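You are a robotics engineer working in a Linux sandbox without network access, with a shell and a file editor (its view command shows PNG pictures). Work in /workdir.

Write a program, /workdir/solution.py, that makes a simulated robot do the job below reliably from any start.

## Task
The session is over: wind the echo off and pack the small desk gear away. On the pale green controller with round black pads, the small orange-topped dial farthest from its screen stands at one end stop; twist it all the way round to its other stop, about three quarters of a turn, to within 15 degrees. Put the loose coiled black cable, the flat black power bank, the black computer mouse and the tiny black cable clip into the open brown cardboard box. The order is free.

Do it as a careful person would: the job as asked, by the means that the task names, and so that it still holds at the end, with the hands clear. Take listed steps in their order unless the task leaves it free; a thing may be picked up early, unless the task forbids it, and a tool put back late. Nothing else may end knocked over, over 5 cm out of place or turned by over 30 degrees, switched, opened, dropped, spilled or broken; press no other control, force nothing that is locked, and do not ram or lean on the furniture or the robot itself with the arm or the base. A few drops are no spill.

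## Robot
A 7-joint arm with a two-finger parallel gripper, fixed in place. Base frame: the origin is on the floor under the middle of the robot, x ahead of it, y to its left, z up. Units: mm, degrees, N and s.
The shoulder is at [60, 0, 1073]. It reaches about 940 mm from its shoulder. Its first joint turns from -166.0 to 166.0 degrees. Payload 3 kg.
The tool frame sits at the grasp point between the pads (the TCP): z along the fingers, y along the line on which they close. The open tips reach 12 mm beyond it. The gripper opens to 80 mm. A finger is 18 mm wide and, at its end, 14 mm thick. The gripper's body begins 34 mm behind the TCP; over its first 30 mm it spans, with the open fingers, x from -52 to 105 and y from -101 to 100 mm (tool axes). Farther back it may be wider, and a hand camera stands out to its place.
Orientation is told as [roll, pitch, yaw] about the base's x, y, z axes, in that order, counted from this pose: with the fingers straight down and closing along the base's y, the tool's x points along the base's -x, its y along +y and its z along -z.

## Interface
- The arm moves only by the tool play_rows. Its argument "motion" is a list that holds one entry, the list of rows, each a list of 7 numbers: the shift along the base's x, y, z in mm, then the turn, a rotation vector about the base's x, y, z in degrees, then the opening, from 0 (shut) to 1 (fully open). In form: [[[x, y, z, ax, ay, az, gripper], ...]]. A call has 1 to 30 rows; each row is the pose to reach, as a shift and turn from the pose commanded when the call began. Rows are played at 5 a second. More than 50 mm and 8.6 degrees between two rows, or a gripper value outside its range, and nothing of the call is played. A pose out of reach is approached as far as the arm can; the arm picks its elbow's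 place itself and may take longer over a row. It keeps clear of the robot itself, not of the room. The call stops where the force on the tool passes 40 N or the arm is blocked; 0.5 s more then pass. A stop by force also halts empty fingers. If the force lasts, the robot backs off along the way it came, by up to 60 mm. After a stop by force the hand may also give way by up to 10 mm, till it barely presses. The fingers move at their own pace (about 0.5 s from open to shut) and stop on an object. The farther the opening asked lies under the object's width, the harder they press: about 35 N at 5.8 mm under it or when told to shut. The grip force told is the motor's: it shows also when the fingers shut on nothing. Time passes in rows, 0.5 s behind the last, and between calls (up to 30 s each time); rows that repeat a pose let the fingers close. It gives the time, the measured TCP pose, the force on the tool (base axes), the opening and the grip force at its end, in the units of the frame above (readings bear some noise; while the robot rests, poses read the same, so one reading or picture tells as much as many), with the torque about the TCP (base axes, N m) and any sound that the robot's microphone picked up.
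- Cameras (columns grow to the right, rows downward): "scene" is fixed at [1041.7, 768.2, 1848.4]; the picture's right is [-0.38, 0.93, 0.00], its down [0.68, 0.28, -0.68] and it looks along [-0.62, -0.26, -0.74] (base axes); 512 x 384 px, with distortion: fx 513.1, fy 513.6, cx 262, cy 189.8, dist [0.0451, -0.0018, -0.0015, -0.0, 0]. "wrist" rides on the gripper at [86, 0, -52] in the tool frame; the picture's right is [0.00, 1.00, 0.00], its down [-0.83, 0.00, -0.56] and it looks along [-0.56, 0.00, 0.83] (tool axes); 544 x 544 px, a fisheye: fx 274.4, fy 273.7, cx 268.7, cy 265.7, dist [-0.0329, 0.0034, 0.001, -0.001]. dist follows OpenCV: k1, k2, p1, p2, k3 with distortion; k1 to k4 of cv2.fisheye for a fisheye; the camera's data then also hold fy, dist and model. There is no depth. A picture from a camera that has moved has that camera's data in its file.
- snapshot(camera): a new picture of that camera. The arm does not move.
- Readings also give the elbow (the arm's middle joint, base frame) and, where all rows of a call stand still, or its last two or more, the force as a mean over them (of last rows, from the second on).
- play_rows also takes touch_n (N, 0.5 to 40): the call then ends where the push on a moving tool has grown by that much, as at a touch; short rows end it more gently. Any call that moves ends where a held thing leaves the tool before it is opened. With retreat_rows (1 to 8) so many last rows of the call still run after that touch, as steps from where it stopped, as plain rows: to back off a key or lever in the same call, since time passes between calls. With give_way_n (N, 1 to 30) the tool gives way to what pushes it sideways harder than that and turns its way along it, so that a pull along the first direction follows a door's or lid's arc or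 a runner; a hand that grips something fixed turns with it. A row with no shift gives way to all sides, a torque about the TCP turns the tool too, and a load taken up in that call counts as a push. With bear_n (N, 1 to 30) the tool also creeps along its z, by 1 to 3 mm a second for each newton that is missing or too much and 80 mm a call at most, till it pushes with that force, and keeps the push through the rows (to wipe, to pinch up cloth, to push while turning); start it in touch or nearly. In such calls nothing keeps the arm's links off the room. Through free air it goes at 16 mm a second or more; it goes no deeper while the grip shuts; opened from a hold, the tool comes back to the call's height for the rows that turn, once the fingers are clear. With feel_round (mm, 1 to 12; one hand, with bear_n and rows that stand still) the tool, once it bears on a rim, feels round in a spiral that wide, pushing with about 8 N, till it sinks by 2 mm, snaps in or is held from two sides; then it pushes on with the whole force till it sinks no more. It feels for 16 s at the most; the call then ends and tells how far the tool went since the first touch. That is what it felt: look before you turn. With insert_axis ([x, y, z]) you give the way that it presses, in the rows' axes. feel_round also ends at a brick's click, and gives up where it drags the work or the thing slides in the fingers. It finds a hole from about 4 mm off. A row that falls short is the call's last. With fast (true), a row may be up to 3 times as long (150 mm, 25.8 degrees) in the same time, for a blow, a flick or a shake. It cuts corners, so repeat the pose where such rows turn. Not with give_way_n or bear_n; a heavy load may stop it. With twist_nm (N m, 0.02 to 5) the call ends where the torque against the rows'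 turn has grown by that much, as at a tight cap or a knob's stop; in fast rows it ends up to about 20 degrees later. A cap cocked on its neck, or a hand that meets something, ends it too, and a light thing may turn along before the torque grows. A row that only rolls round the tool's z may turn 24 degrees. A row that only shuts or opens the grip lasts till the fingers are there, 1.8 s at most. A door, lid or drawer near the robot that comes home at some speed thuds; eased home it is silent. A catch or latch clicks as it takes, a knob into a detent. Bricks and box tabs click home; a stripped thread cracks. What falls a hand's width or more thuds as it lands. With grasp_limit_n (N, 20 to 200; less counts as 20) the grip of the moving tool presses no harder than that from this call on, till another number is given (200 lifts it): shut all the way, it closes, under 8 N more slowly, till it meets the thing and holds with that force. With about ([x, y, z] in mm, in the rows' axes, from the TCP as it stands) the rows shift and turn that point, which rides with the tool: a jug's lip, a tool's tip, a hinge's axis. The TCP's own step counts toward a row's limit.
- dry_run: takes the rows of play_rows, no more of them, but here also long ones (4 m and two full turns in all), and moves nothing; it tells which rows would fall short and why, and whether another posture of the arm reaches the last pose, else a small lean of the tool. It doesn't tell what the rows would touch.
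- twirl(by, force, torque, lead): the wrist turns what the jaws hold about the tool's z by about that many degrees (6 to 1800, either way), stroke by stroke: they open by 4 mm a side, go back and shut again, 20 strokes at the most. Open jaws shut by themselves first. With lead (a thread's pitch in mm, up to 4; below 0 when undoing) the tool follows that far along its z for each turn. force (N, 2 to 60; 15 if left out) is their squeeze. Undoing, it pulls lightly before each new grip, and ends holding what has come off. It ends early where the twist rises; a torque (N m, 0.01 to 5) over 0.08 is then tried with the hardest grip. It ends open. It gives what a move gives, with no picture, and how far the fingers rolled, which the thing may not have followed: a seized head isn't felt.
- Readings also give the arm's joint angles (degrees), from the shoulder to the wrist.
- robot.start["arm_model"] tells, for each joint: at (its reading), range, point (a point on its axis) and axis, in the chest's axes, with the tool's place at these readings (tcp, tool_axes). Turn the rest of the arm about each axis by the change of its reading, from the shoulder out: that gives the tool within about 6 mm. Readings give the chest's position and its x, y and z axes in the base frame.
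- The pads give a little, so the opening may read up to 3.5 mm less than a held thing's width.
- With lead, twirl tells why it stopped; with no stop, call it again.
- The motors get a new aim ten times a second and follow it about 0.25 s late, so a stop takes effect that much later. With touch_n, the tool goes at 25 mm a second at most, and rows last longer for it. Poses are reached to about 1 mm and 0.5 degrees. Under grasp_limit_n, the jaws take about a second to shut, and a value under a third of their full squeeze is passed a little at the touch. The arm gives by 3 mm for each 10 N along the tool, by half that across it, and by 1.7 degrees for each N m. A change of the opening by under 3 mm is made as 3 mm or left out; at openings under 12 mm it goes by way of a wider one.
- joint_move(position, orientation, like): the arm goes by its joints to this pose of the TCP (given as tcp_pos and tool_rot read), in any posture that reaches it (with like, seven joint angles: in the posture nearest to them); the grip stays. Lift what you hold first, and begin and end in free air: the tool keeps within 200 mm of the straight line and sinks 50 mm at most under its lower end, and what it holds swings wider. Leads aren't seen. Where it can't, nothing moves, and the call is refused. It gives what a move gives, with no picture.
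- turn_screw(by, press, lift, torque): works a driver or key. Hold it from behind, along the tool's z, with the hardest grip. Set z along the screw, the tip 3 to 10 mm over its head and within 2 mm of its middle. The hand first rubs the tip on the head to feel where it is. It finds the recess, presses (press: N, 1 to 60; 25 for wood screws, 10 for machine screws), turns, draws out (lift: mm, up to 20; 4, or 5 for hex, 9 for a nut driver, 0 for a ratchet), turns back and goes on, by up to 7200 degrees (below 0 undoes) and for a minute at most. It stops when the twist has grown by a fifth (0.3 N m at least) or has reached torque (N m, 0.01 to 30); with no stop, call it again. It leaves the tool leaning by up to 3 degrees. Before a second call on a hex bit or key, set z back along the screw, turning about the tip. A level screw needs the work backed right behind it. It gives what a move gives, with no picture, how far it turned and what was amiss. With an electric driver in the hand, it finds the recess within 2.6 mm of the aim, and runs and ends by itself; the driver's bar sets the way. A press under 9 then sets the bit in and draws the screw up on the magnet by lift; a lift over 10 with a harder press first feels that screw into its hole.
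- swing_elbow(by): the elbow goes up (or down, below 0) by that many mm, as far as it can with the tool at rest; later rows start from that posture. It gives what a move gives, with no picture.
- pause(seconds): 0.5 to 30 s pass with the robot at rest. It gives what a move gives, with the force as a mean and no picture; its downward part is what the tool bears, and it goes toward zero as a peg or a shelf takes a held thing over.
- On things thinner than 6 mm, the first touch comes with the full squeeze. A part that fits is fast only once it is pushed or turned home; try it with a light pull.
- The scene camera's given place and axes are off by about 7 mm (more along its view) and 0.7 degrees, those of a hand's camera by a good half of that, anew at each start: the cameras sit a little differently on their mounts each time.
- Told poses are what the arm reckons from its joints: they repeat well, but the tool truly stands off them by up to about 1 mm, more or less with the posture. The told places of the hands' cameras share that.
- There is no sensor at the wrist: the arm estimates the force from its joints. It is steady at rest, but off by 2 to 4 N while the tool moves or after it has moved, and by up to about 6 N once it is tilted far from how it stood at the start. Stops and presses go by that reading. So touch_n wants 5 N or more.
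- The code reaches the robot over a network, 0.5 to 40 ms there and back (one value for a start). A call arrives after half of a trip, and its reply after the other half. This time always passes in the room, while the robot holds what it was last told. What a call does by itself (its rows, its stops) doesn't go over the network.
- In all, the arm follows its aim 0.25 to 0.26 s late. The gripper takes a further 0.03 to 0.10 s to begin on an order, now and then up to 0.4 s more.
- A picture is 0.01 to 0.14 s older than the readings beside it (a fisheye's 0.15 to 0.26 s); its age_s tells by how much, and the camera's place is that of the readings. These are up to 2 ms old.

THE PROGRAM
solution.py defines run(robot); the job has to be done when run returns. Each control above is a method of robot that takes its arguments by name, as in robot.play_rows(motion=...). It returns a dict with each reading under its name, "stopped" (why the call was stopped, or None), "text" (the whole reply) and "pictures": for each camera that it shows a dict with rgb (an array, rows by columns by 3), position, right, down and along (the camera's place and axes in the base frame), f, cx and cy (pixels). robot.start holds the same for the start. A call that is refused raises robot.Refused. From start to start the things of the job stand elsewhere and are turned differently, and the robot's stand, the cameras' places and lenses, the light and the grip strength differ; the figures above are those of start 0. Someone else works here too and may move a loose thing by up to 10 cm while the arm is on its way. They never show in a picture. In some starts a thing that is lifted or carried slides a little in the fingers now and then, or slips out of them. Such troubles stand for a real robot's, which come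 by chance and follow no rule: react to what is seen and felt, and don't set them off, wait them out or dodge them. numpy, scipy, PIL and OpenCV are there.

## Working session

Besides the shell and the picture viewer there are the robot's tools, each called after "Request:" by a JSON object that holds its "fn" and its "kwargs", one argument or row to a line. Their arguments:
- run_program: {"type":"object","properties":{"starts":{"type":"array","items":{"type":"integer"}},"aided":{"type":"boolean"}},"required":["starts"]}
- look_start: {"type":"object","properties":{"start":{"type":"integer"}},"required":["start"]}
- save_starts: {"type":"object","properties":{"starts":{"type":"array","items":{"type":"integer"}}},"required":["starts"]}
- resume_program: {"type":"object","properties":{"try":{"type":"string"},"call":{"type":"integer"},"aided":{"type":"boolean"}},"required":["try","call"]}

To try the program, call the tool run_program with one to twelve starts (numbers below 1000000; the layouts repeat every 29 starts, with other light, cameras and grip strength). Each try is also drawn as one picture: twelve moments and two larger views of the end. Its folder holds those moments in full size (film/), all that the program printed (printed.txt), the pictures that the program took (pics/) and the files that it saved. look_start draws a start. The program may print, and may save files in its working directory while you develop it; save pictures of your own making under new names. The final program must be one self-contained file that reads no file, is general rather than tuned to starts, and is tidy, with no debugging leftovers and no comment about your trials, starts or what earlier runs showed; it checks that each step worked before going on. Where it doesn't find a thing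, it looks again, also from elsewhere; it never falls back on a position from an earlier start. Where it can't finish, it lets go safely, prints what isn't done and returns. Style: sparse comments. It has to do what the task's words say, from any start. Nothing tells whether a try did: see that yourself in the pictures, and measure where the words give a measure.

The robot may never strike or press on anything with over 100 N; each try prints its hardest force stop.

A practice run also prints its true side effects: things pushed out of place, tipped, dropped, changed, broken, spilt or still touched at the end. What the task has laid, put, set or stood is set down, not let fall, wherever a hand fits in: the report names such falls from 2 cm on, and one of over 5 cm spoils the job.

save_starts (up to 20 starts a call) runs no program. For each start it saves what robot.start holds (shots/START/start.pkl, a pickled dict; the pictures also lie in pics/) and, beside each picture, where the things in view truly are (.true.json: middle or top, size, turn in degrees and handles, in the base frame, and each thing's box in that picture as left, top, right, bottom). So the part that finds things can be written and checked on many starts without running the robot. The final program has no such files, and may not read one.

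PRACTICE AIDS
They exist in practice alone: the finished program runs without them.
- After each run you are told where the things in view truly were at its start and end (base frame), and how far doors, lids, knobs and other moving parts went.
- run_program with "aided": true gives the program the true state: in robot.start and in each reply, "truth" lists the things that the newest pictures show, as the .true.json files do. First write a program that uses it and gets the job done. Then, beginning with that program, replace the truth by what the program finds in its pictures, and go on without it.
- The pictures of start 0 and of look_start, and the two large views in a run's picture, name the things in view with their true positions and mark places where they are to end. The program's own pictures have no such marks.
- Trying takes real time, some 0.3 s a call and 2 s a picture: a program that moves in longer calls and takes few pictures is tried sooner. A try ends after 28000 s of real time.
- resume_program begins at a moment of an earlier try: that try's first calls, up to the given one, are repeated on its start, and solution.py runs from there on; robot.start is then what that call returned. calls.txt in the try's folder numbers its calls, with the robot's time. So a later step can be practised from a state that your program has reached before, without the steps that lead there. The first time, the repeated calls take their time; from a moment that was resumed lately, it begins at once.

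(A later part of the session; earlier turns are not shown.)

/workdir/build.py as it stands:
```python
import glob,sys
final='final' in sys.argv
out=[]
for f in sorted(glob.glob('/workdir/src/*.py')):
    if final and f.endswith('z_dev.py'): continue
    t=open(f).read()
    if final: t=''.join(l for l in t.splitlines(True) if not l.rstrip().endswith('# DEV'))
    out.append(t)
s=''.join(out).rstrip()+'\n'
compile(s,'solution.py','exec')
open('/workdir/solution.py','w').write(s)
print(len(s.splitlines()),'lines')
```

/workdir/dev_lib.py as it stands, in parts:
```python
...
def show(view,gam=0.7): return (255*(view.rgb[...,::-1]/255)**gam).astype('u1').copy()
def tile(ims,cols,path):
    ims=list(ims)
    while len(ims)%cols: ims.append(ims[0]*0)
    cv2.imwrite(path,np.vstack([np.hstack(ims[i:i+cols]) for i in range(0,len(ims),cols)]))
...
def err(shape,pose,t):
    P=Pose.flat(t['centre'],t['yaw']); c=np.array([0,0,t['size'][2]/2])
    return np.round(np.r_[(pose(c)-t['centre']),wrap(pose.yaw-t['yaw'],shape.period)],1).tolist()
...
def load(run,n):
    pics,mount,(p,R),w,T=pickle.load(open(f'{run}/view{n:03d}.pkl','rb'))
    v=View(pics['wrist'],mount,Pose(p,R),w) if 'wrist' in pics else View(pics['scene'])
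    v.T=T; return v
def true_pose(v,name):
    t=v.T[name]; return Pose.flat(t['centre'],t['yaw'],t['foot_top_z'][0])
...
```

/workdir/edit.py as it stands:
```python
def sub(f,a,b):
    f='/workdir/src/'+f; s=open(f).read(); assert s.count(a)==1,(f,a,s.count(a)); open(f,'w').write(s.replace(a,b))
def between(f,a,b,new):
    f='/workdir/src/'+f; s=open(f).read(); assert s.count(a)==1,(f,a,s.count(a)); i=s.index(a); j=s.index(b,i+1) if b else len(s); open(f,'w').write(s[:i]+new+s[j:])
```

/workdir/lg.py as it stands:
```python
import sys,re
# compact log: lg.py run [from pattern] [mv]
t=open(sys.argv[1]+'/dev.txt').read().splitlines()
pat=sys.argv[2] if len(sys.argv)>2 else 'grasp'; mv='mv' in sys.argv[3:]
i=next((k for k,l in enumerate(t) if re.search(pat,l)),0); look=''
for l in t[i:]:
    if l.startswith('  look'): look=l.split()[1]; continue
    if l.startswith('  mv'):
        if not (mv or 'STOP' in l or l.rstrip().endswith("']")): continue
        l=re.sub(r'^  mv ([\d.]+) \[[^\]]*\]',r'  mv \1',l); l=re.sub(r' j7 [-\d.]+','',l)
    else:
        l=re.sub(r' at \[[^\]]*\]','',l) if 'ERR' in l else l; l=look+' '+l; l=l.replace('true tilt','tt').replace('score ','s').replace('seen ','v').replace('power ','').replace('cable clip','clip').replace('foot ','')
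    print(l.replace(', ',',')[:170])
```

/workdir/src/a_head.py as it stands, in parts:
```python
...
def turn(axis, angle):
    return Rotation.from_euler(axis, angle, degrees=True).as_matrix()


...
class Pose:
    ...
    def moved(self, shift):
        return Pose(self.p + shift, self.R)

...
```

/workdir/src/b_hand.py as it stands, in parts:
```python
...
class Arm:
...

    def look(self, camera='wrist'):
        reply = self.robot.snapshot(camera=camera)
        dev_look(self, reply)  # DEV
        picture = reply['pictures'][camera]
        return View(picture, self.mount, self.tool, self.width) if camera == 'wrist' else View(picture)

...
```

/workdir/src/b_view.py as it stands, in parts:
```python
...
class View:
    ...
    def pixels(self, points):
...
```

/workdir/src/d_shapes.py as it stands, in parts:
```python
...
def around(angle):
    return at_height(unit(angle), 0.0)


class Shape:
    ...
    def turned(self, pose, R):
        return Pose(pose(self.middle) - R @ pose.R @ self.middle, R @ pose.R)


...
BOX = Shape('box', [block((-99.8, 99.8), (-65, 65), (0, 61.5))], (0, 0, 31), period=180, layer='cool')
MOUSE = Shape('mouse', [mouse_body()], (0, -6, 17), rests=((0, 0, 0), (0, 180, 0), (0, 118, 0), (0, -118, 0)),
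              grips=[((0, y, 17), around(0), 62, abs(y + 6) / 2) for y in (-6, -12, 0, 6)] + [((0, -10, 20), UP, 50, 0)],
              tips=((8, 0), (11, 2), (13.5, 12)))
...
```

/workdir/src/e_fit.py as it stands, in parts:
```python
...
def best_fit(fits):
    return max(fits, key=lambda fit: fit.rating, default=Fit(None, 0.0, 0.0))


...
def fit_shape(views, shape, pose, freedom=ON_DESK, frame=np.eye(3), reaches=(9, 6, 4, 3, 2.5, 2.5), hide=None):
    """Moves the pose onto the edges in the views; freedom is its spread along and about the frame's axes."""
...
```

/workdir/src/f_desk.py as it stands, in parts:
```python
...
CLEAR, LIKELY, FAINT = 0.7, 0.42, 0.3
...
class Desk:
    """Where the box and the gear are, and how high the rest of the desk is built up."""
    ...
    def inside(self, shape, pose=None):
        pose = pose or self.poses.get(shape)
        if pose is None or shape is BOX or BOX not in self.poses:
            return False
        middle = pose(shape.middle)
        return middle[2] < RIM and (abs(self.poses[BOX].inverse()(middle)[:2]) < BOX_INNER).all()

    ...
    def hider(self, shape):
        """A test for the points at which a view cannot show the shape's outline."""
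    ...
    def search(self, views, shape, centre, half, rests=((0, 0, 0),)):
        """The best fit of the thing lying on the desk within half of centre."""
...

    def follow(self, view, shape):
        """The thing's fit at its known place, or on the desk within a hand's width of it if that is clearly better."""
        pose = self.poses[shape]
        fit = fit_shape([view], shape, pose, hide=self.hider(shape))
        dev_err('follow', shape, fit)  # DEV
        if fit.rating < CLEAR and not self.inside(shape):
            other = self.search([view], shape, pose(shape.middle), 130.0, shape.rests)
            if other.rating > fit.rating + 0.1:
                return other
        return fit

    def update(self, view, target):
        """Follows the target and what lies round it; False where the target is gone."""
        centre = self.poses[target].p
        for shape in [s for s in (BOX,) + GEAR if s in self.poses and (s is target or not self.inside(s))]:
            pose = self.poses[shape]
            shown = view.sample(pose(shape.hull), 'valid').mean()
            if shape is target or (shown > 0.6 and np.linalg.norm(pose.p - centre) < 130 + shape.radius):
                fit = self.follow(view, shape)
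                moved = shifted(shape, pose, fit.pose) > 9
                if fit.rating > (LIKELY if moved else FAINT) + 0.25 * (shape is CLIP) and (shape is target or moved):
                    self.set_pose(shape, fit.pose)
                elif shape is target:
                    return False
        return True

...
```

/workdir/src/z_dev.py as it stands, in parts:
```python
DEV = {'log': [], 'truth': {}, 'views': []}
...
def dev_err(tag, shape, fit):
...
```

```bash
cd /workdir; cat > e.py <<'EOF'
from edit import *
sub('b_hand.py', """    def look(self, camera='wrist'):
""", """    def look(self, camera='wrist'):
        # After a stop or a pressing move the robot's own aim can differ from the one kept here.
        if np.linalg.norm(self.tool.p - self.aim.p) > 1.8:
            self.aim = self.tool
""")
between('f_desk.py', "    def follow(self", "    def update(self", '''    def follow(self, view, shape):
        """The thing's fit at its known place, or near it if that is clearly better."""
        pose, hide = self.poses[shape], self.hider(shape)
        fit = fit_shape([view], shape, pose, hide=hide)
        dev_err('follow', shape, fit)  # DEV
        if fit.rating > CLEAR:
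            return fit
        if self.inside(shape):
            starts = [shape.turned(pose, turn('z', a)).moved(7 * around(b)) for a, b in product((-5, 5), pose.yaw + np.arange(4) * 90)]
            other = best_fit(fit_shape([view], shape, start, hide=hide) for start in starts)
            dev_err('jitter', shape, other)  # DEV
        else:
            other = self.search([view], shape, pose(shape.middle), 130.0, shape.rests)
        return other if other.rating > fit.rating + 0.1 else fit

''')
EOF
python e.py && python build.py; cat > o.py <<'EOF'
from dev_lib import *
import dev_lib
v=load('runs/015_start21',21)
d=Desk(None,None); d.poses[BOX]=true_pose(v,'tape box'); P=true_pose(v,'computer mouse')
for dx,dy,a in ((-4.8,1.8,-4.3),(0,9,-5),(0,0,0),(5,5,5)):
    d.poses[MOUSE]=MOUSE.turned(P,turn('z',a)).moved([dx,dy,0]); f=d.follow(v,MOUSE); print(round(f.rating,2),err(MOUSE,f.pose,v.T['computer mouse']))
EOF
python o.py | cut -c1-120
```

```text
1581 lines
follow mouse at [479.1, 366.7, 765.5] yaw 82.7 tilt 0.0 score 0.46 seen 1.00
jitter mouse at [483.1, 363.4, 765.5] yaw 89.7 tilt 0.0 score 0.62 seen 1.00
0.62 [-0.9, -0.6, 0.5, 2.7]
follow mouse at [479.1, 366.7, 765.5] yaw 82.7 tilt 0.0 score 0.46 seen 1.00
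jitter mouse at [483.1, 363.4, 765.5] yaw 89.7 tilt 0.0 score 0.62 seen 1.00
0.62 [-0.9, -0.6, 0.5, 2.7]
follow mouse at [483.1, 363.4, 765.5] yaw -269.9 tilt 0.0 score 0.60 seen 1.00
jitter mouse at [483.1, 363.4, 765.5] yaw 89.2 tilt 0.0 score 0.63 seen 1.00
0.6 [-0.9, -0.6, 0.5, 3.1]
follow mouse at [483.5, 363.8, 765.5] yaw -267.4 tilt 0.0 score 0.50 seen 1.00
jitter mouse at [483.1, 363.4, 765.5] yaw 89.9 tilt 0.0 score 0.61 seen 1.00
0.61 [-0.9, -0.6, 0.5, 2.9]
```

```bash
cd /workdir; sed -i "s/^DEV_DROP = .*/DEV_DROP = 'mouse,cable,power bank,cable clip'/" src/z_dev.py; python build.py
```

```text
1581 lines
```

Request:
{"fn": "run_program", "kwargs": {
  "starts": [31,36,45,47],
  "aided": true
}}

```text
start 31: the program ran to its end; ended at 780 s after 314 calls; force stops 0; side effects: cable clip was dropped, not set down; cable clip was let fall 9 cm into its place; picture: runs/016_start31/film.png
truly, at the start (base frame, mm): pad controller echo dial middle [586.0, 220.0, 768.0], turned to 270.0 degrees (shut 0.0, open 270.0); coiled cable middle [283.0, 512.0, 747.0], turned 147.0 degrees; tape box middle [166.0, 449.0, 771.0], turned -45.0 degrees; power bank middle [255.0, 636.0, 753.0], turned -45.0 degrees; computer mouse middle [72.0, 617.0, 761.0], turned -160.0 degrees; cable clip middle [342.0, 561.0, 751.0], turned -97.0 degrees; pad controller pad four middle [417.0, 203.0, 762.0], slid to -0.0 (shut 0.0, open 2.0); pad controller pad eight middle [440.0, 250.0, 762.0], slid to -0.0 (shut 0.0, open 2.0); pad controller pad nine middle [469.0, 209.0, 762.0], slid to -0.0 (shut 0.0, open 2.0); pad controller pad three middle [388.0, 244.0, 762.0], slid to -0.0 (shut 0.0, open 2.0); pad controller pad five middle [446.0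, 162.0, 762.0], slid to -0.0 (shut 0.0, open 2.0); pad controller pad fourteen middle [492.0, 255.0, 762.0], slid to -0.0 (shut 0.0, open 2.0); pad controller pad seven middle [412.0, 291.0, 762.0], slid to -0.0 (shut 0.0, open 2.0); pad controller pad ten middle [498.0, 168.0, 762.0], slid to -0.0 (shut 0.0, open 2.0); pad controller roll pad middle [354.0, 220.0, 762.0], slid to -0.0 (shut 0.0, open 2.0); pad controller pad thirteen middle [464.0, 296.0, 762.0], slid to -0.0 (shut 0.0, open 2.0)
truly, at the end (base frame, mm): pad controller echo dial middle [586.0, 220.0, 768.0], turned to -0.0 degrees (shut 0.0, open 270.0); coiled cable middle [339.0, 550.0, 747.0], turned 42.0 degrees; tape box middle [166.0, 451.0, 771.0], turned -45.0 degrees; power bank middle [187.0, 429.0, 757.0], turned -135.0 degrees; computer mouse middle [126.0, 503.0, 765.0], turned 139.0 degrees; cable clip middle [224.0, 448.0, 755.0], turned 55.0 degrees; pad controller rec key middle [275.0, 292.0, 762.0], slid to -0.0 (shut 0.0, open 2.0); pad controller stop key middle [290.0, 271.0, 762.0], slid to -0.0 (shut 0.0, open 2.0); pad controller pad one middle [331.0, 326.0, 762.0], slid to -0.0 (shut 0.0, open 2.0); pad controller play key middle [305.0, 250.0, 762.0], slid to -0.0 (shut 0.0, open 2.0); pad controller pad two middle [359.0, 285.0, 762.0], slid to -0.0 (shut 0.0, open 2.0); pad controller undo key middle [319.0, 228.0, 762.0], slid to -0.0 (shut 0.0, open 2.0); pad controller pad six middle [383.0, 331.0, 762.0], slid to -0.0 (shut 0.0, open 2.0); pad controller save key middle [334.0, 207.0, 762.0], slid to -0.0 (shut 0.0, open 2.0); pad controller roll pad middle [354.0, 220.0, 762.0], slid to -0.0 (shut 0.0, open 2.0); pad controller pad three middle [388.0, 244.0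, 762.0], slid to -0.0 (shut 0.0, open 2.0)
truly, parts that move: pad controller echo dial turns from 0 (shut) to 270 (open) degrees: 270 at the start, -0 to 270 on the way, -0 at the end; pad controller pad four slides from 0 (shut) to 2 (open) mm: -0 at the start, -0 to -0 on the way, -0 at the end; pad controller pad eight slides from 0 (shut) to 2 (open) mm: -0 at the start, -0 to -0 on the way, -0 at the end; pad controller pad nine slides from 0 (shut) to 2 (open) mm: -0 at the start, -0 to -0 on the way, -0 at the end; pad controller pad three slides from 0 (shut) to 2 (open) mm: -0 at the start, -0 to -0 on the way, -0 at the end; pad controller pad five slides from 0 (shut) to 2 (open) mm: -0 at the start, -0 to -0 on the way, -0 at the end; pad controller pad fourteen slides from 0 (shut) to 2 (open) mm: -0 at the start, -0 to -0 on the way, -0 at the end; pad controller pad seven slides from 0 (shut) to 2 (open) mm: -0 at the start, -0 to -0 on the way, -0 at the end
Not done, cable: the cable could not be grasped
Not done, cable clip: there is no room to grasp the cable clip

start 36: the program ran to its end; ended at 747 s after 229 calls; force stops 0; side effects: usb cable was dropped, not set down; power brick was dropped, not set down; mouse was dropped, not set down; coiled cable was let fall 9 cm into its place; power bank was let fall 5 cm into its place; computer mouse was let fall 8 cm into its place; picture: runs/016_start36/film.png
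truly, at the start (base frame, mm): pad controller echo dial middle [656.0, 290.0, 768.0], turned to 270.0 degrees (shut 0.0, open 270.0); coiled cable middle [375.0, 564.0, 747.0], turned 129.0 degrees; tape box middle [240.0, 508.0, 771.0], turned -36.0 degrees; power bank middle [235.0, 687.0, 753.0], turned 47.0 degrees; computer mouse middle [70.0, 633.0, 761.0], turned 45.0 degrees; cable clip middle [260.0, 745.0, 751.0], turned -12.0 degrees; computer mouse scroll wheel middle [48.0, 651.0, 767.0], turned to -0.0 degrees (shut 0.0, open 360.0); computer keyboard right key middle [-13.0, 814.0, 747.0], slid to -0.0 (shut 0.0, open 2.0); pad controller rec key middle [345.0, 363.0, 762.0], slid to -0.0 (shut 0.0, open 2.0); charging pad middle [185.0, 822.0, 745.0], turned -45.0 degrees
truly, at the end (base frame, mm): pad controller echo dial middle [656.0, 291.0, 768.0], turned to 0.0 degrees (shut 0.0, open 270.0); coiled cable middle [287.0, 487.0, 751.0], turned -150.0 degrees; tape box middle [240.0, 512.0, 771.0], turned -37.0 degrees; power bank middle [268.0, 518.0, 779.0], turned 43.0 degrees; computer mouse middle [182.0, 555.0, 767.0], turned 139.0 degrees; cable clip middle [295.0, 535.0, 796.0], turned 55.0 degrees; pad controller rec key middle [345.0, 363.0, 762.0], slid to -0.0 (shut 0.0, open 2.0); pad controller stop key middle [360.0, 342.0, 762.0], slid to -0.0 (shut 0.0, open 2.0); pad controller pad one middle [401.0, 396.0, 762.0], slid to -0.0 (shut 0.0, open 2.0); pad controller play key middle [375.0, 321.0, 762.0], slid to -0.0 (shut 0.0, open 2.0); pad controller pad two middle [430.0, 355.0, 762.0], slid to -0.0 (shut 0.0, open 2.0); pad controller undo key middle [390.0, 299.0, 762.0], slid to -0.0 (shut 0.0, open 2.0); pad controller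 pad six middle [454.0, 402.0, 762.0], slid to -0.0 (shut 0.0, open 2.0); pad controller save key middle [405.0, 278.0, 762.0], slid to -0.0 (shut 0.0, open 2.0); pad controller roll pad middle [425.0, 290.0, 762.0], slid to -0.0 (shut 0.0, open 2.0); pad controller pad three middle [459.0, 314.0, 762.0], slid to -0.0 (shut 0.0, open 2.0)
truly, parts that move: pad controller echo dial turns from 0 (shut) to 270 (open) degrees: 270 at the start, -0 to 270 on the way, 0 at the end; computer mouse scroll wheel turns from 0 (shut) to 360 (open) degrees: -0 at the start, -0 to 63.1 on the way, 56.4 at the end; computer keyboard right key slides from 0 (shut) to 2 (open) mm: -0 at the start, -0 to -0 on the way, -0 at the end; pad controller rec key slides from 0 (shut) to 2 (open) mm: -0 at the start, -0 to -0 on the way, -0 at the end; pad controller pad thirteen slides from 0 (shut) to 2 (open) mm: -0 at the start, -0 to -0 on the way, -0 at the end; pad controller pitch dial turns from 0 (shut) to 270 (open) degrees: 100 at the start, 100 to 100 on the way, 100 at the end; pad controller pad fourteen slides from 0 (shut) to 2 (open) mm: -0 at the start, -0 to -0 on the way, -0 at the end; pad controller pad eight slides from 0 (shut) to 2 (open) mm: -0 at the start, -0 to -0 on the way, -0 at the end
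Not done, cable clip: there is no room to grasp the cable clip

start 45: the program ran to its end; ended at 673 s after 285 calls; force stops 0; side effects: usb cable was dropped, not set down; power brick was dropped, not set down; mouse was dropped, not set down; cable clip was dropped, not set down; coiled cable was let fall 9 cm into its place; power bank was let fall 6 cm into its place; picture: runs/016_start45/film.png
truly, at the start (base frame, mm): pad controller echo dial middle [619.0, -159.0, 768.0], turned to 270.0 degrees (shut 0.0, open 270.0); coiled cable middle [632.0, 224.0, 747.0], turned 159.0 degrees; tape box middle [485.0, 300.0, 771.0], turned -90.0 degrees; power bank middle [680.0, 370.0, 753.0], turned -90.0 degrees; computer mouse middle [488.0, 531.0, 761.0], turned 84.0 degrees; cable clip middle [735.0, 300.0, 751.0], turned -48.0 degrees; pad controller rec key middle [451.0, 112.0, 762.0], slid to -0.0 (shut 0.0, open 2.0); pad controller pad one middle [514.0, 96.0, 762.0], slid to -0.0 (shut 0.0, open 2.0); pad controller stop key middle [447.0, 87.0, 762.0], slid to -0.0 (shut 0.0, open 2.0); pad controller play key middle [442.0, 61.0, 762.0], slid to -0.0 (shut 0.0, open 2.0); pad controller pad two middle [505.0, 47.0, 762.0], slid to -0.0 (shut 0.0, open 2.0); pad controller pad six middle [555.0, 64.0, 762.0], slid to -0.0 (shut 0.0, open 2.0); pad controller undo key middle [437.0, 36.0, 762.0], slid to -0.0 (shut 0.0, open 2.0); pad controller pad eleven middle [605.0, 80.0, 762.0], slid to -0.0 (shut 0.0, open 2.0); pad controller roll pad middle [455.0, 5.0, 762.0], slid to -0.0 (shut 0.0, open 2.0); pad controller save key middle [433.0, 10.0, 762.0], slid to -0.0 (shut 0.0, open 2.0)
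truly, at the end (base frame, mm): pad controller echo dial middle [619.0, -159.0, 768.0], turned to -0.0 degrees (shut 0.0, open 270.0); coiled cable middle [485.0, 294.0, 751.0], turned -143.0 degrees; tape box middle [475.0, 328.0, 771.0], turned -92.0 degrees; power bank middle [488.0, 300.0, 780.0], turned -14.0 degrees; computer mouse middle [473.0, 377.0, 765.0], turned 90.0 degrees; cable clip middle [570.0, 312.0, 751.0], turned -93.0 degrees; computer mouse scroll wheel middle [446.0, 374.0, 771.0], turned to 0.0 degrees (shut 0.0, open 360.0); pad controller pad one middle [514.0, 96.0, 762.0], slid to -0.0 (shut 0.0, open 2.0); pad controller rec key middle [451.0, 112.0, 762.0], slid to -0.0 (shut 0.0, open 2.0); pad controller pad eleven middle [605.0, 80.0, 762.0], slid to -0.0 (shut 0.0, open 2.0); midi keyboard high g key middle [831.0, 293.0, 794.0], turned to -0.0 degrees (shut 0.0, open 3.0); midi keyboard high d key middle [826.0, 363.0, 794.0], turned to -0.0 degrees (shut 0.0, open 3.0); midi keyboard high a key middle [831.0, 269.0, 794.0], turned to -0.0 degrees (shut 0.0, open 3.0); midi keyboard high f key middle [837.0, 318.0, 794.0], turned to -0.0 degrees (shut 0.0, open 3.0); midi keyboard high e key middle [838.0, 338.0, 794.0], turned to -0.0 degrees (shut 0.0, open 3.0); pad controller pad six middle [555.0, 64.0, 762.0], slid to -0.0 (shut 0.0, open 2.0)
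truly, parts that move: pad controller echo dial turns from 0 (shut) to 270 (open) degrees: 270 at the start, -0 to 270 on the way, -0 at the end; pad controller rec key slides from 0 (shut) to 2 (open) mm: -0 at the start, -0 to -0 on the way, -0 at the end; pad controller pad one slides from 0 (shut) to 2 (open) mm: -0 at the start, -0 to -0 on the way, -0 at the end; pad controller stop key slides from 0 (shut) to 2 (open) mm: -0 at the start, -0 to -0 on the way, -0 at the end; pad controller play key slides from 0 (shut) to 2 (open) mm: -0 at the start, -0 to -0 on the way, -0 at the end; pad controller pad two slides from 0 (shut) to 2 (open) mm: -0 at the start, -0 to -0 on the way, -0 at the end; pad controller pad six slides from 0 (shut) to 2 (open) mm: -0 at the start, -0 to -0 on the way, -0 at the end; pad controller undo key slides from 0 (shut) to 2 (open) mm: -0 at the start, -0 to -0 on the way, -0 at the end
Not done, cable clip: the cable clip could not be grasped

start 47: the program ran to its end; ended at 1115 s after 288 calls; force stops 0; side effects: power brick was dropped, not set down; cable clip was dropped, not set down; coiled cable was let fall 4 cm into its place; power bank was let fall 7 cm into its place; cable clip was let fall 9 cm into its place; picture: runs/016_start47/film.png
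truly, at the start (base frame, mm): pad controller echo dial middle [621.0, 255.0, 768.0], turned to 270.0 degrees (shut 0.0, open 270.0); coiled cable middle [332.0, 535.0, 747.0], turned 128.0 degrees; tape box middle [202.0, 484.0, 771.0], turned -45.0 degrees; power bank middle [252.0, 646.0, 753.0], turned -56.0 degrees; computer mouse middle [108.0, 654.0, 761.0], turned -73.0 degrees; cable clip middle [349.0, 687.0, 751.0], turned 90.0 degrees; pad controller rec key middle [310.0, 328.0, 762.0], slid to -0.0 (shut 0.0, open 2.0); pad controller stop key middle [325.0, 306.0, 762.0], slid to -0.0 (shut 0.0, open 2.0); pad controller play key middle [340.0, 285.0, 762.0], slid to -0.0 (shut 0.0, open 2.0); pad controller pad one middle [366.0, 361.0, 762.0], slid to -0.0 (shut 0.0, open 2.0); pad controller undo key middle [355.0, 264.0, 762.0], slid to -0.0 (shut 0.0, open 2.0); pad controller pad two middle [395.0, 320.0, 762.0], slid to -0.0 (shut 0.0, open 2.0); pad controller save key middle [370.0, 243.0, 762.0], slid to -0.0 (shut 0.0, open 2.0); pad controller roll pad middle [389.0, 255.0, 762.0], slid to -0.0 (shut 0.0, open 2.0); pad controller pad six middle [418.0, 367.0, 762.0], slid to -0.0 (shut 0.0, open 2.0); pad controller copy key middle [385.0, 221.0, 762.0], slid to -0.0 (shut 0.0, open 2.0)
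truly, at the end (base frame, mm): pad controller echo dial middle [621.0, 255.0, 768.0], turned to 0.0 degrees (shut 0.0, open 270.0); coiled cable middle [228.0, 504.0, 785.0], turned 0.0 degrees; tape box middle [202.0, 484.0, 771.0], turned -45.0 degrees; power bank middle [155.0, 479.0, 757.0], turned 45.0 degrees; computer mouse middle [244.0, 426.0, 765.0], turned 147.0 degrees; cable clip middle [171.0, 568.0, 751.0], turned 86.0 degrees; pad controller rec key middle [310.0, 328.0, 762.0], slid to -0.0 (shut 0.0, open 2.0); pad controller stop key middle [325.0, 306.0, 762.0], slid to -0.0 (shut 0.0, open 2.0); pad controller pad one middle [366.0, 361.0, 762.0], slid to -0.0 (shut 0.0, open 2.0); pad controller play key middle [340.0, 285.0, 762.0], slid to -0.0 (shut 0.0, open 2.0); pad controller pad two middle [395.0, 320.0, 762.0], slid to -0.0 (shut 0.0, open 2.0); pad controller pad six middle [418.0, 367.0, 762.0], slid to -0.0 (shut 0.0, open 2.0); pad controller undo key middle [355.0, 264.0, 762.0], slid to -0.0 (shut 0.0, open 2.0); pad controller pad eleven middle [441.0, 414.0, 762.0], slid to -0.0 (shut 0.0, open 2.0); pad controller save key middle [370.0, 243.0, 762.0], slid to -0.0 (shut 0.0, open 2.0); pad controller roll pad middle [389.0, 255.0, 762.0], slid to -0.0 (shut 0.0, open 2.0)
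truly, parts that move: pad controller echo dial turns from 0 (shut) to 270 (open) degrees: 270 at the start, -0 to 270 on the way, 0 at the end; pad controller rec key slides from 0 (shut) to 2 (open) mm: -0 at the start, -0 to -0 on the way, -0 at the end; pad controller stop key slides from 0 (shut) to 2 (open) mm: -0 at the start, -0 to -0 on the way, -0 at the end; pad controller play key slides from 0 (shut) to 2 (open) mm: -0 at the start, -0 to -0 on the way, -0 at the end; pad controller pad one slides from 0 (shut) to 2 (open) mm: -0 at the start, -0 to -0 on the way, -0 at the end; pad controller undo key slides from 0 (shut) to 2 (open) mm: -0 at the start, -0 to -0 on the way, -0 at the end; pad controller pad two slides from 0 (shut) to 2 (open) mm: -0 at the start, -0 to -0 on the way, -0 at the end; pad controller save key slides from 0 (shut) to 2 (open) mm: -0 at the start, -0 to -0 on the way, -0 at the end
Not done, cable: the cable was not found
```

```bash
cd /workdir; cat > fl.sh <<'EOF'
python lg.py $1 "$2" | grep -vE "search .* None|in hand|search box|follow box|place box|jitter|^[0-9]* held" | sed -E 's/stopped in row [0-9]+: the force on the tool changed.*/touch/; s/\{[^}]*\}//; s/ w [0-9. ]+F \[[^]]*\]//; s/ yaw / /; s/ tilt / t/' | cut -c1-125
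EOF
bash fl.sh runs/016_start31 "DROP mouse" | grep -vE "follow (bank|clip|mouse)" | head -64
```

```text
 DROP mouse 35
15 TROUBLE the mouse slipped out of the fingers
19 fallen mouse -206.3 t14.5 s0.79 v4.00 ERR [3.6,1.3,0.6] 1.7 tt 0 [744.0,787.0]
21 follow cable -214.5 t0.0 s0.65 v1.00 ERR [0.8,-1.6,0.0] -1.5 tt 0 [740.0,754.0]
21 search cable -214.5 t0.0 s0.65 v1.00 ERR [0.8,-1.6,0.0] -1.5 tt 0 [740.0,754.0]
22 follow cable -214.9 t0.0 s0.67 v1.00 ERR [0.8,-2.2,0.0] -1.9 tt 0 [740.0,754.0]
22 search cable -214.9 t0.0 s0.67 v1.00 ERR [0.8,-2.2,0.0] -1.9 tt 0 [740.0,754.0]
22 grasp cable [322.2 480.2 755.7] -129 0 28 5.8
23 follow cable -212.5 t0.0 s0.63 v1.00 ERR [-0.5,0.7,0.0] 0.5 tt 0 [740.0,754.0]
23 search cable -212.5 t0.0 s0.63 v1.00 ERR [-0.5,0.7,-0.0] 0.5 tt 0 [740.0,754.0]
23 grasp cable [323.6 483.3 755.7] -128 0 28 6.5
24 follow cable -212.3 t0.0 s0.53 v0.89 ERR [-0.6,0.5,0.0] 0.7 tt 0 [740.0,754.0]
24 search cable -212.4 t0.0 s0.52 v0.89 ERR [-0.7,0.5,0.0] 0.6 tt 0 [740.0,754.0]
25 spot cable [135.4 436.5 776.3] 71 0 17.5 30 [17.5 17.5  0.   8. ]
25 DROP cable 68
26 TROUBLE the cable slipped out of the fingers
30 search cable 42.2 t0.0 s0.75 v2.14 ERR [1.3,-1.2,-0.0] -0.8 tt 0 [740.0,754.0]
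30 grasp cable [231.4 539.1 755.7] 52 0 28 13.6
31 follow cable 41.6 t0.0 s0.67 v0.91 ERR [0.0,-0.8,-0.0] -1.4 tt 0 [740.0,754.0]
31 search cable 41.6 t0.0 s0.67 v0.91 ERR [0.0,-0.8,-0.0] -1.4 tt 0 [740.0,754.0]
31 grasp cable [230.2 539.9 755.7] 52 0 28 13.9
32 follow cable 41.6 t0.0 s0.00 v0.00 ERR [0.0,-0.8,-0.0] -1.4 tt 0 [740.0,754.0]
32 grasp cable [230.2 539.9 755.7] 52 0 28 13.6
33 follow cable 41.7 t0.0 s0.65 v0.90 ERR [0.2,-1.0,-0.0] -1.3 tt 0 [740.0,754.0]
33 search cable 41.7 t0.0 s0.65 v0.91 ERR [0.3,-1.0,0.0] -1.3 tt 0 [740.0,754.0]
33 grasp cable [230.4 539.6 755.7] 52 0 28 13.7
34 follow cable 41.7 t0.0 s0.00 v0.00 ERR [0.2,-1.0,-0.0] -1.3 tt 0 [740.0,754.0]
34 grasp cable [230.4 539.6 755.7] 52 0 28 13.6
35 follow cable 41.8 t0.0 s0.68 v0.91 ERR [0.3,-1.0,-0.0] -1.2 tt 0 [740.0,754.0]
35 search cable 41.8 t0.0 s0.68 v0.91 ERR [0.3,-1.0,0.0] -1.2 tt 0 [740.0,754.0]
35 grasp cable [230.4 539.5 755.7] 52 0 28 13.7
36 follow cable 41.8 t0.0 s0.00 v0.00 ERR [0.3,-1.0,-0.0] -1.2 tt 0 [740.0,754.0]
36 grasp cable [230.4 539.5 755.7] 52 0 28 13.6
37 follow cable 41.8 t0.0 s0.67 v0.89 ERR [0.1,-1.2,-0.0] -1.2 tt 0 [740.0,754.0]
37 search cable 41.8 t0.0 s0.67 v0.89 ERR [0.1,-1.2,0.0] -1.2 tt 0 [740.0,754.0]
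37 grasp cable [230.2 539.3 755.7] 52 0 28 13.7
38 follow cable 41.8 t0.0 s0.00 v0.00 ERR [0.1,-1.2,-0.0] -1.2 tt 0 [740.0,754.0]
38 grasp cable [230.2 539.3 755.7] 52 0 28 13.6
39 follow cable 41.7 t0.0 s0.68 v0.90 ERR [0.2,-1.1,0.0] -1.3 tt 0 [740.0,754.0]
39 search cable 41.7 t0.0 s0.67 v0.89 ERR [0.2,-1.1,0.0] -1.3 tt 0 [740.0,754.0]
39 grasp cable [230.3 539.5 755.7] 52 0 28 13.6
40 follow cable 41.7 t0.0 s0.00 v0.00 ERR [0.2,-1.1,0.0] -1.3 tt 0 [740.0,754.0]
40 TROUBLE the cable could not be grasped
40 grasp cable [230.3 539.5 755.7] 52 0 28 13.6
41 follow cable 41.9 t0.0 s0.67 v0.91 ERR [0.3,-1.0,0.0] -1.1 tt 0 [740.0,754.0]
41 search cable 41.9 t0.0 s0.67 v0.91 ERR [0.3,-1.0,0.0] -1.1 tt 0 [740.0,754.0]
41 grasp cable [230.4 539.5 755.7] 52 0 28 13.6
42 follow cable 41.9 t0.0 s0.00 v0.00 ERR [0.3,-1.0,0.0] -1.1 tt 0 [740.0,754.0]
42 grasp cable [230.4 539.5 755.7] 52 0 28 13.6
43 follow cable 41.8 t0.0 s0.69 v0.91 ERR [0.6,-0.8,0.0] -1.2 tt 0 [740.0,754.0]
43 search cable 41.9 t0.0 s0.69 v0.91 ERR [0.7,-0.8,0.0] -1.1 tt 0 [740.0,754.0]
43 grasp cable [230.8 539.7 755.7] 52 0 28 13.7
44 follow cable 41.8 t0.0 s0.00 v0.00 ERR [0.6,-0.8,0.0] -1.2 tt 0 [740.0,754.0]
44 grasp cable [230.8 539.7 755.7] 52 0 28 13.6
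45 follow cable 41.7 t0.0 s0.68 v0.91 ERR [0.3,-0.8,0.0] -1.3 tt 0 [740.0,754.0]
45 search cable 41.7 t0.0 s0.68 v0.91 ERR [0.3,-0.8,0.0] -1.3 tt 0 [740.0,754.0]
45 grasp cable [230.5 539.8 755.7] 52 0 28 13.7
46 follow cable 41.7 t0.0 s0.00 v0.00 ERR [0.3,-0.8,0.0] -1.3 tt 0 [740.0,754.0]
46 grasp cable [230.5 539.8 755.7] 52 0 28 13.6
47 follow cable 42.0 t0.0 s0.70 v0.91 ERR [0.6,-0.9,0.0] -1.0 tt 0 [740.0,754.0]
47 search cable 42.0 t0.0 s0.69 v0.91 ERR [0.6,-0.9,0.0] -1.0 tt 0 [740.0,754.0]
47 grasp cable [230.7 539.6 755.7] 52 0 28 13.7
48 follow cable 42.0 t0.0 s0.00 v0.00 ERR [0.6,-0.9,0.0] -1.0 tt 0 [740.0,754.0]
48 grasp cable [230.7 539.6 755.7] 52 0 28 13.6
```

```bash
cd /workdir; bash fl.sh runs/016_start31 "DROP power" | grep -vE "(follow|search) (bank|cable|mouse)" | head -24; echo ======; bash fl.sh runs/016_start45 "DROP mouse" | grep -vE "(follow|search) .* 0 \[740" | head -70
```

```text
 DROP bank 72
81 TROUBLE the bank slipped out of the fingers
85 fallen bank 51.9 t8.1 s0.92 v2.16 ERR [1.9,-0.3,-1.5] -1.1 tt 8 [740.0,783.0]
85 grasp bank [262.4 583.2 775. ] -218 8 68 5.0
86 follow clip -98.5 t0.0 s0.00 v0.00 ERR [-38.3,36.3,0.5] 84.5 tt 0 [740.0,763.0]
86 search clip -182.9 t0.0 s0.98 v1.00 ERR [0.6,-1.3,0.5] 0.1 tt 0 [740.0,763.0]
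86 grasp bank [260.5 584.2 775. ] -217 8 68 5.5
88 spot bank [186.  429.4 770.4] -226 0 0.0 45 [38. 33.  7.  9.]
89 spot bank [186.4 429.9 774.1] -226 0 0.0 42 [36. 31.  7.  9.]
89    down,fall -0.0
90 grasp clip [377.3 520.8 757.4] -3 12 34 15.6
91 follow clip -184.7 t0.0 s0.91 v0.89 ERR [0.4,-0.5,0.5] -1.7 tt 0 [740.0,763.0]
91 grasp clip [377.2 521.7 757.4] -5 12 34 16.1
92 follow clip -184.4 t0.0 s0.82 v0.86 ERR [1.6,-1.2,0.5] -1.4 tt 0 [740.0,763.0]
93 spot clip [199.2 425.2 786.3] -4 0 0.0 13 [ 2.  2.  0. 43.]
93 DROP clip 48
94 TROUBLE the clip slipped out of the fingers
98 search clip -53.7 t135.0 s0.27 v1.91 ERR [-30.2,-136.3,-8.5] -108.7 tt 90 [744.0,766.0]
98 fallen clip -237.0 t153.2 s0.75 v3.00 ERR [84.7,-167.1,-0.2] 68.0 tt 90 [744.0,766.0]
99 follow clip -231.5 t153.2 s0.63 v1.00 ERR [83.8,-162.8,-0.2] 73.5 tt 90 [744.0,766.0]
99 search clip -58.7 t135.0 s0.45 v1.00 ERR [51.7,-226.5,-8.5] -113.7 tt 90 [744.0,766.0]
99 drag clip None
99 TROUBLE there is no room to grasp the clip
100 follow clip -231.2 t153.2 s0.66 v1.00 ERR [84.0,-162.7,-0.2] 73.8 tt 90 [744.0,766.0]
======
 DROP mouse 71
15 TROUBLE the mouse slipped out of the fingers
19 search mouse 40.4 t0.0 s0.38 v2.24 ERR [4.5,19.6,-3.5] -49.6 tt 0 [744.0,787.0]
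19 fallen mouse 87.8 t5.0 s0.80 v2.26 ERR [-1.9,3.2,-3.1] -2.2 tt 0 [744.0,787.0]
20 follow mouse 78.9 t5.0 s0.12 v0.72 ERR [-12.6,25.4,-3.1] -11.1 tt 0 [744.0,787.0]
20 grasp cable [624.8 198.6 755.7] -236 0 28 0.2
21 grasp cable [624.5 199.7 755.7] -236 0 28 0.4
23 spot cable [497.1 306.2 770.4] -155 0 10.5 12 [10.5 10.5  0.  17. ]
23 DROP cable 0
24 TROUBLE the cable slipped out of the fingers
28 fallen cable -143.0 t2.8 s0.71 v3.97 ERR [-0.3,-1.0,0.1] -0.0 tt 0 [744.0,758.0]
29 follow mouse 83.8 t5.0 s0.15 v0.62 ERR [-5.5,36.2,-3.1] -6.2 tt 0 [744.0,787.0]
29 follow cable -142.5 t2.8 s0.58 v1.00 ERR [-0.3,-0.8,0.1] 0.5 tt 0 [744.0,758.0]
29 grasp bank [680.6 369.  760.7] 0 0 68 0.0
30 grasp bank [680.9 369.1 760.7] 0 0 68 0.1
32 spot bank [475.4 311.6 777.2] 85 0 0.0 11 [ 9.   3.   2.2 14. ]
32 DROP bank 44
33 TROUBLE the bank slipped out of the fingers
37 fallen bank 81.8 t13.6 s0.32 v2.43 ERR [-11.2,-37.7,-16.1] -84.2 tt 17 [748.0,813.0]
40 search bank 55.1 t0.0 s0.15 v3.00 ERR [179.6,220.9,-27.0] 69.1 tt 17 [748.0,813.0]
40 search bank 3.2 t90.0 s0.20 v2.89 ERR [280.1,-39.1,-15.0] 17.2 tt 17 [748.0,813.0]
42 search bank 3.6 t0.0 s0.23 v3.75 ERR [257.9,-186.7,-27.0] 17.6 tt 17 [748.0,813.0]
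42 search bank -252.6 t90.0 s0.18 v3.67 ERR [199.1,239.6,-15.0] -58.6 tt 17 [748.0,813.0]
44 search bank 4.7 t0.0 s0.21 v4.14 ERR [259.0,-187.2,-27.0] 18.7 tt 17 [748.0,813.0]
44 search bank 2.9 t90.0 s0.18 v5.86 ERR [280.7,-41.6,-15.0] 16.9 tt 17 [748.0,813.0]
45 follow mouse -263.8 t5.0 s0.28 v0.48 ERR [-9.1,37.2,-3.1] 6.2 tt 0 [744.0,787.0]
45 follow cable -142.9 t2.8 s0.24 v0.53 ERR [-0.0,1.5,0.1] 0.1 tt 0 [744.0,758.0]
45 follow bank 83.1 t13.6 s0.41 v0.60 ERR [-11.3,-37.9,-16.1] -82.9 tt 17 [748.0,813.0]
45 grasp clip [734.2 297.8 756.9] -10 20 42 15.0
46 grasp clip [734.2 299.3 756.9] -18 20 42 14.1
48 spot clip [504.3 332.8 772.2] -17 0 0.0 9 [ 3.  3.  0. 25.]
  mv 439.8 [573.4,322.8,852.3] [-0.1,-6.1,-17.5]   ['heard: thud']
48 DROP clip 70
49 TROUBLE the clip slipped out of the fingers
53 search clip 26.3 t90.0 s0.92 v1.83 ERR [0.8,-1.4,0.0] 98.3 tt 90 [740.0,756.0]
54 follow clip 75.8 t90.0 s0.89 v0.97 ERR [0.5,-0.7,0.0] 147.8 tt 90 [740.0,756.0]
54 drag clip (array([561.1,310.9,768.3]),array([50., 0., 0.]),15)
  mv 488.2 [562.5,311.1,770.0] [0.0,15.0,0.0]  STOP touch
54 grasp clip [598.1 309.9 756.9] 17 20 42 8.0
55 grasp clip [570.9 310.6 757.6] -2 6 42 9.5
56 grasp clip [571.  310.5 757.6] -3 6 42 4.5
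57 grasp clip [571.  310.5 757.6] -3 6 42 4.5
58 grasp clip [570.8 310.7 757.6] -2 6 42 4.6
59 grasp clip [570.8 310.7 757.6] -2 6 42 4.5
60 grasp clip [571.1 310.7 757.6] -2 6 42 4.6
61 grasp clip [571.1 310.7 757.6] -2 6 42 4.5
62 grasp clip [570.9 310.4 757.6] -3 6 42 4.6
63 TROUBLE the clip could not be grasped
63 grasp clip [570.9 310.4 757.6] -3 6 42 4.5
64 grasp clip [571.  310.7 757.6] -3 6 42 4.6
65 grasp clip [571.  310.7 757.6] -3 6 42 4.5
66 grasp clip [571.  310.7 757.6] -2 6 42 4.6
67 grasp clip [571.  310.7 757.6] -2 6 42 4.5
68 grasp clip [571.  310.6 757.6] -2 6 42 4.5
69 grasp clip [571.  310.6 757.6] -2 6 42 4.5
70 grasp clip [570.8 310.5 757.6] -2 6 42 4.6
71 grasp clip [570.8 310.5 757.6] -2 6 42 4.5
72 grasp clip [570.8 310.5 757.6] -2 6 42 4.5
73 TROUBLE the clip could not be grasped
73 grasp clip [570.8 310.5 757.6] -2 6 42 4.5
74 grasp clip [570.9 310.5 757.6] -2 6 42 4.6
75 grasp clip [570.9 310.5 757.6] -2 6 42 4.5
76 grasp clip [570.8 310.7 757.6] -2 6 42 4.6
77 grasp clip [570.8 310.7 757.6] -2 6 42 4.5
78 grasp clip [571.  310.4 757.6] -2 6 42 4.6
79 grasp clip [571.  310.4 757.6] -2 6 42 4.5
80 grasp clip [570.9 310.6 757.6] -3 6 42 4.7
81 grasp clip [570.9 310.6 757.6] -3 6 42 4.5
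82 grasp clip [570.6 310.6 757.6] -3 6 42 4.6
83 TROUBLE the clip could not be grasped
```

```bash
cd /workdir; bash fl.sh runs/016_start36 "DROP mouse" | grep -vE "(follow|search) .* 0 \[740" | head -44; echo ======; bash fl.sh runs/016_start47 "DROP mouse" | grep -vE "(follow|search) .* 0 \[740|search cable" | head -44
```

```text
 DROP mouse 62
15 TROUBLE the mouse slipped out of the fingers
19 fallen mouse -11.4 t169.1 s0.69 v4.00 ERR [0.6,-1.1,-0.6] 179.6 tt 171 [733.0,794.0]
22 search mouse -229.1 t0.0 s0.34 v2.87 ERR [-27.8,273.0,-1.5] -38.1 tt 171 [733.0,794.0]
22 search mouse -70.4 t180.0 s0.27 v2.91 ERR [-13.2,263.0,-0.8] 120.6 tt 171 [733.0,794.0]
23 follow mouse -11.8 t169.1 s0.70 v1.00 ERR [-0.1,-1.5,-0.6] 179.2 tt 171 [733.0,794.0]
24 follow mouse -28.6 t169.1 s0.58 v1.00 ERR [-0.6,-0.5,-0.6] 179.4 tt 171 [733.0,794.0]
24 grasp cable [413.7 531.8 755.7] 59 0 28 4.0
25 grasp cable [413.5 533.9 755.7] 60 0 28 4.5
27 spot cable [249.6 543.3 776.2] -150 5 13.5 31 [13.5 13.5  0.   7. ]
27 DROP cable 71
28 TROUBLE the cable slipped out of the fingers
32 fallen cable -147.2 t0.3 s0.69 v3.91 ERR [-0.4,-1.3,0.3] 0.8 tt 0 [744.0,758.0]
36 follow mouse -30.1 t169.1 s0.62 v1.00 ERR [-1.6,-0.4,-0.6] 177.9 tt 171 [733.0,794.0]
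36 follow cable -147.6 t0.3 s0.74 v1.00 ERR [-0.2,-1.3,0.3] 0.4 tt 0 [744.0,758.0]
36 grasp bank [235.7 686.4 764.7] -223 5 60 10.6
37 grasp bank [235.9 686.8 764.7] -223 5 60 10.7
39 aside bank [107.5 696.1 763.6] -223 6
39 TROUBLE there is no room for the bank in the box
39 grasp bank [107.3 696.6 760.7] -223 0 68 0.0
40 grasp bank [108.9 696.3 760.7] -223 5 68 6.7
42 spot bank [256.3 503.1 786.6] -231 6 9.5 48 [36.  33.   2.8 13. ]
42 DROP bank 46
43 TROUBLE the bank slipped out of the fingers
47 fallen bank 54.7 t22.3 s0.35 v2.14 ERR [22.9,-0.1,-4.2] 11.7 tt 15 [753.0,804.0]
50 search bank 7.8 t0.0 s0.19 v2.72 ERR [-70.8,322.7,-26.0] -35.2 tt 15 [753.0,804.0]
50 search bank -224.5 t90.0 s0.14 v3.00 ERR [-77.0,263.8,-14.0] -87.5 tt 15 [753.0,804.0]
52 search bank 47.2 t0.0 s0.23 v4.82 ERR [274.7,62.3,-26.0] 4.2 tt 15 [753.0,804.0]
52 search bank -213.3 t90.0 s0.15 v4.50 ERR [-49.4,306.2,-14.0] -76.3 tt 15 [753.0,804.0]
54 search bank 49.2 t0.0 s0.20 v5.73 ERR [275.6,62.2,-26.0] 6.2 tt 15 [753.0,804.0]
54 search bank -9.2 t90.0 s0.14 v6.94 ERR [-57.9,255.9,-14.0] -52.2 tt 15 [753.0,804.0]
55 follow mouse -28.5 t169.1 s0.46 v0.76 ERR [6.8,-1.0,-4.6] -167.5 tt 151 [724.0,811.0]
55 follow cable -148.8 t0.3 s0.61 v0.55 ERR [-0.2,-0.3,0.3] 1.2 tt 0 [744.0,758.0]
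55 follow bank 62.5 t22.3 s0.26 v0.64 ERR [20.4,0.7,-4.2] 19.5 tt 15 [753.0,804.0]
55 grasp clip [261.9 744.3 757.7] -190 0 34 0.0
56 grasp clip [261.7 744.7 757.7] -193 0 34 0.5
58 spot clip [257.9 457.3 770. ] -126 0 0.5 8 [ 0.5  0.5  0.  16. ]
58 DROP clip 72
59 TROUBLE the clip slipped out of the fingers
63 fallen clip -234.3 t20.6 s0.70 v3.00 ERR [82.6,-180.1,-30.3] 70.7 tt 16 [781.0,810.0]
66 search clip 67.8 t0.0 s0.32 v3.00 ERR [-74.7,271.7,-44.5] 12.8 tt 16 [781.0,810.0]
66 search clip 55.4 t90.0 s0.50 v2.00 ERR [-251.3,414.2,-48.0] 0.4 tt 16 [781.0,810.0]
66 grasp clip [372.6 354.6 779.9] 25 14 42 36.0
67 follow clip -240.7 t20.6 s0.39 v1.00 ERR [81.3,-175.9,-30.3] 64.3 tt 16 [781.0,810.0]
======
 DROP mouse 58
15 TROUBLE the mouse slipped out of the fingers
19 search mouse -56.9 t180.0 s0.20 v1.53 ERR [-57.5,254.3,-0.8] -177.9 tt 171 [733.0,794.0]
19 fallen mouse -59.4 t171.0 s0.74 v4.00 ERR [-0.4,1.1,-0.5] 179.6 tt 171 [733.0,794.0]
20 follow mouse -59.5 t171.0 s0.84 v1.00 ERR [-0.5,1.1,-0.5] 179.5 tt 171 [733.0,794.0]
21 follow mouse -52.3 t171.0 s0.65 v1.00 ERR [0.4,0.6,-0.5] 178.7 tt 171 [733.0,794.0]
21 grasp cable [369.7 502.9 755.7] -122 0 28 5.5
22 grasp cable [370.3 504.1 755.7] -122 0 28 5.8
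24 spot cable [141.  512.2 769.9] -267 0 9.5 38 [9.5 9.5 0.  7. ]
24 DROP cable 66
25 TROUBLE the cable slipped out of the fingers
29 fallen cable None
36 TROUBLE the cable was not found
40 fallen cable None
47 TROUBLE the cable was not found
51 fallen cable None
58 TROUBLE the cable was not found
62 fallen cable None
69 TROUBLE the cable was not found
69 grasp bank [253.1 645.9 760.7] -146 0 68 0.2
70 grasp bank [250.3 644.6 760.7] -146 0 68 0.7
72 aside bank [357.9 582.6 761.7] -146 0
72 TROUBLE there is no room for the bank in the box
72 grasp bank [359.9 584.  760.7] 34 0 68 0.0
73 grasp bank [360.4 584.3 760.7] 34 0 68 0.1
75 spot bank [196.3 495.  770.2] -204 0 5.5 53 [39.  38.   1.4 13. ]
75 DROP bank 14
76 TROUBLE the bank slipped out of the fingers
80 fallen bank 44.6 t7.9 s0.64 v3.40 ERR [-2.1,1.1,-2.5] -0.4 tt 0 [744.0,770.0]
83 search bank -266.2 t0.0 s0.14 v3.00 ERR [21.0,290.2,-4.0] 48.8 tt 0 [744.0,770.0]
83 search bank -267.3 t90.0 s0.14 v3.00 ERR [26.1,277.4,8.0] 47.7 tt 0 [744.0,770.0]
84 follow mouse -56.3 t171.0 s0.34 v0.88 ERR [-3.8,7.7,-2.5] 156.7 tt 119 [721.0,809.0]
84 follow bank 42.1 t7.9 s0.52 v0.62 ERR [-5.0,2.1,-2.5] -2.9 tt 0 [744.0,770.0]
84 grasp clip [348.5 685.5 756.9] 59 20 42 12.5
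85 grasp clip [347.6 686.7 756.9] 59 20 42 12.8
87 spot clip [159.  493.5 781.9] 54 0 0.0 11 [ 1.  1.  0. 23.]
87 DROP clip 70
88 TROUBLE the clip slipped out of the fingers
92 search clip -13.9 t135.0 s0.55 v1.07 ERR [127.3,-55.5,-4.5] -99.9 tt 142 [735.0,767.0]
92 fallen clip -173.1 t141.8 s0.72 v3.89 ERR [96.0,-50.6,58.7] 100.9 tt 142 [735.0,767.0]
92 grasp clip [266.2 515.8 820.9] -173 8 34 1.5
93 follow clip -165.3 t141.8 s0.24 v1.00 ERR [92.1,-51.0,58.7] 108.7 tt 142 [735.0,767.0]
93 TROUBLE the clip is not where it was
97 search clip -164.6 t0.0 s0.28 v2.19 ERR [76.0,-37.5,0.5] 109.4 tt 142 [735.0,767.0]
```

```bash
cd /workdir; cat > o.py <<'EOF'
from dev_lib import *
ims=[]
for run,n,p in (('runs/016_start31',99,(224+84,448-165,755)),('runs/016_start31',96,(224,448,755)),('runs/016_start45',35,(488,300,780)),('runs/016_start47',25,(228,504,785)),('runs/016_start47',26,(228,504,785)),('runs/016_start47',27,(228,504,785))):
        v=load(run,n); im=show(v); u=v.pixels(np.array(p)); cv2.circle(im,tuple(np.round(u).astype(int).tolist()),16,(0,0,255),1); ims.append(im[:460])
tile(ims,3,'v/a.png')
EOF
python o.py
```

```text
(no output)
```

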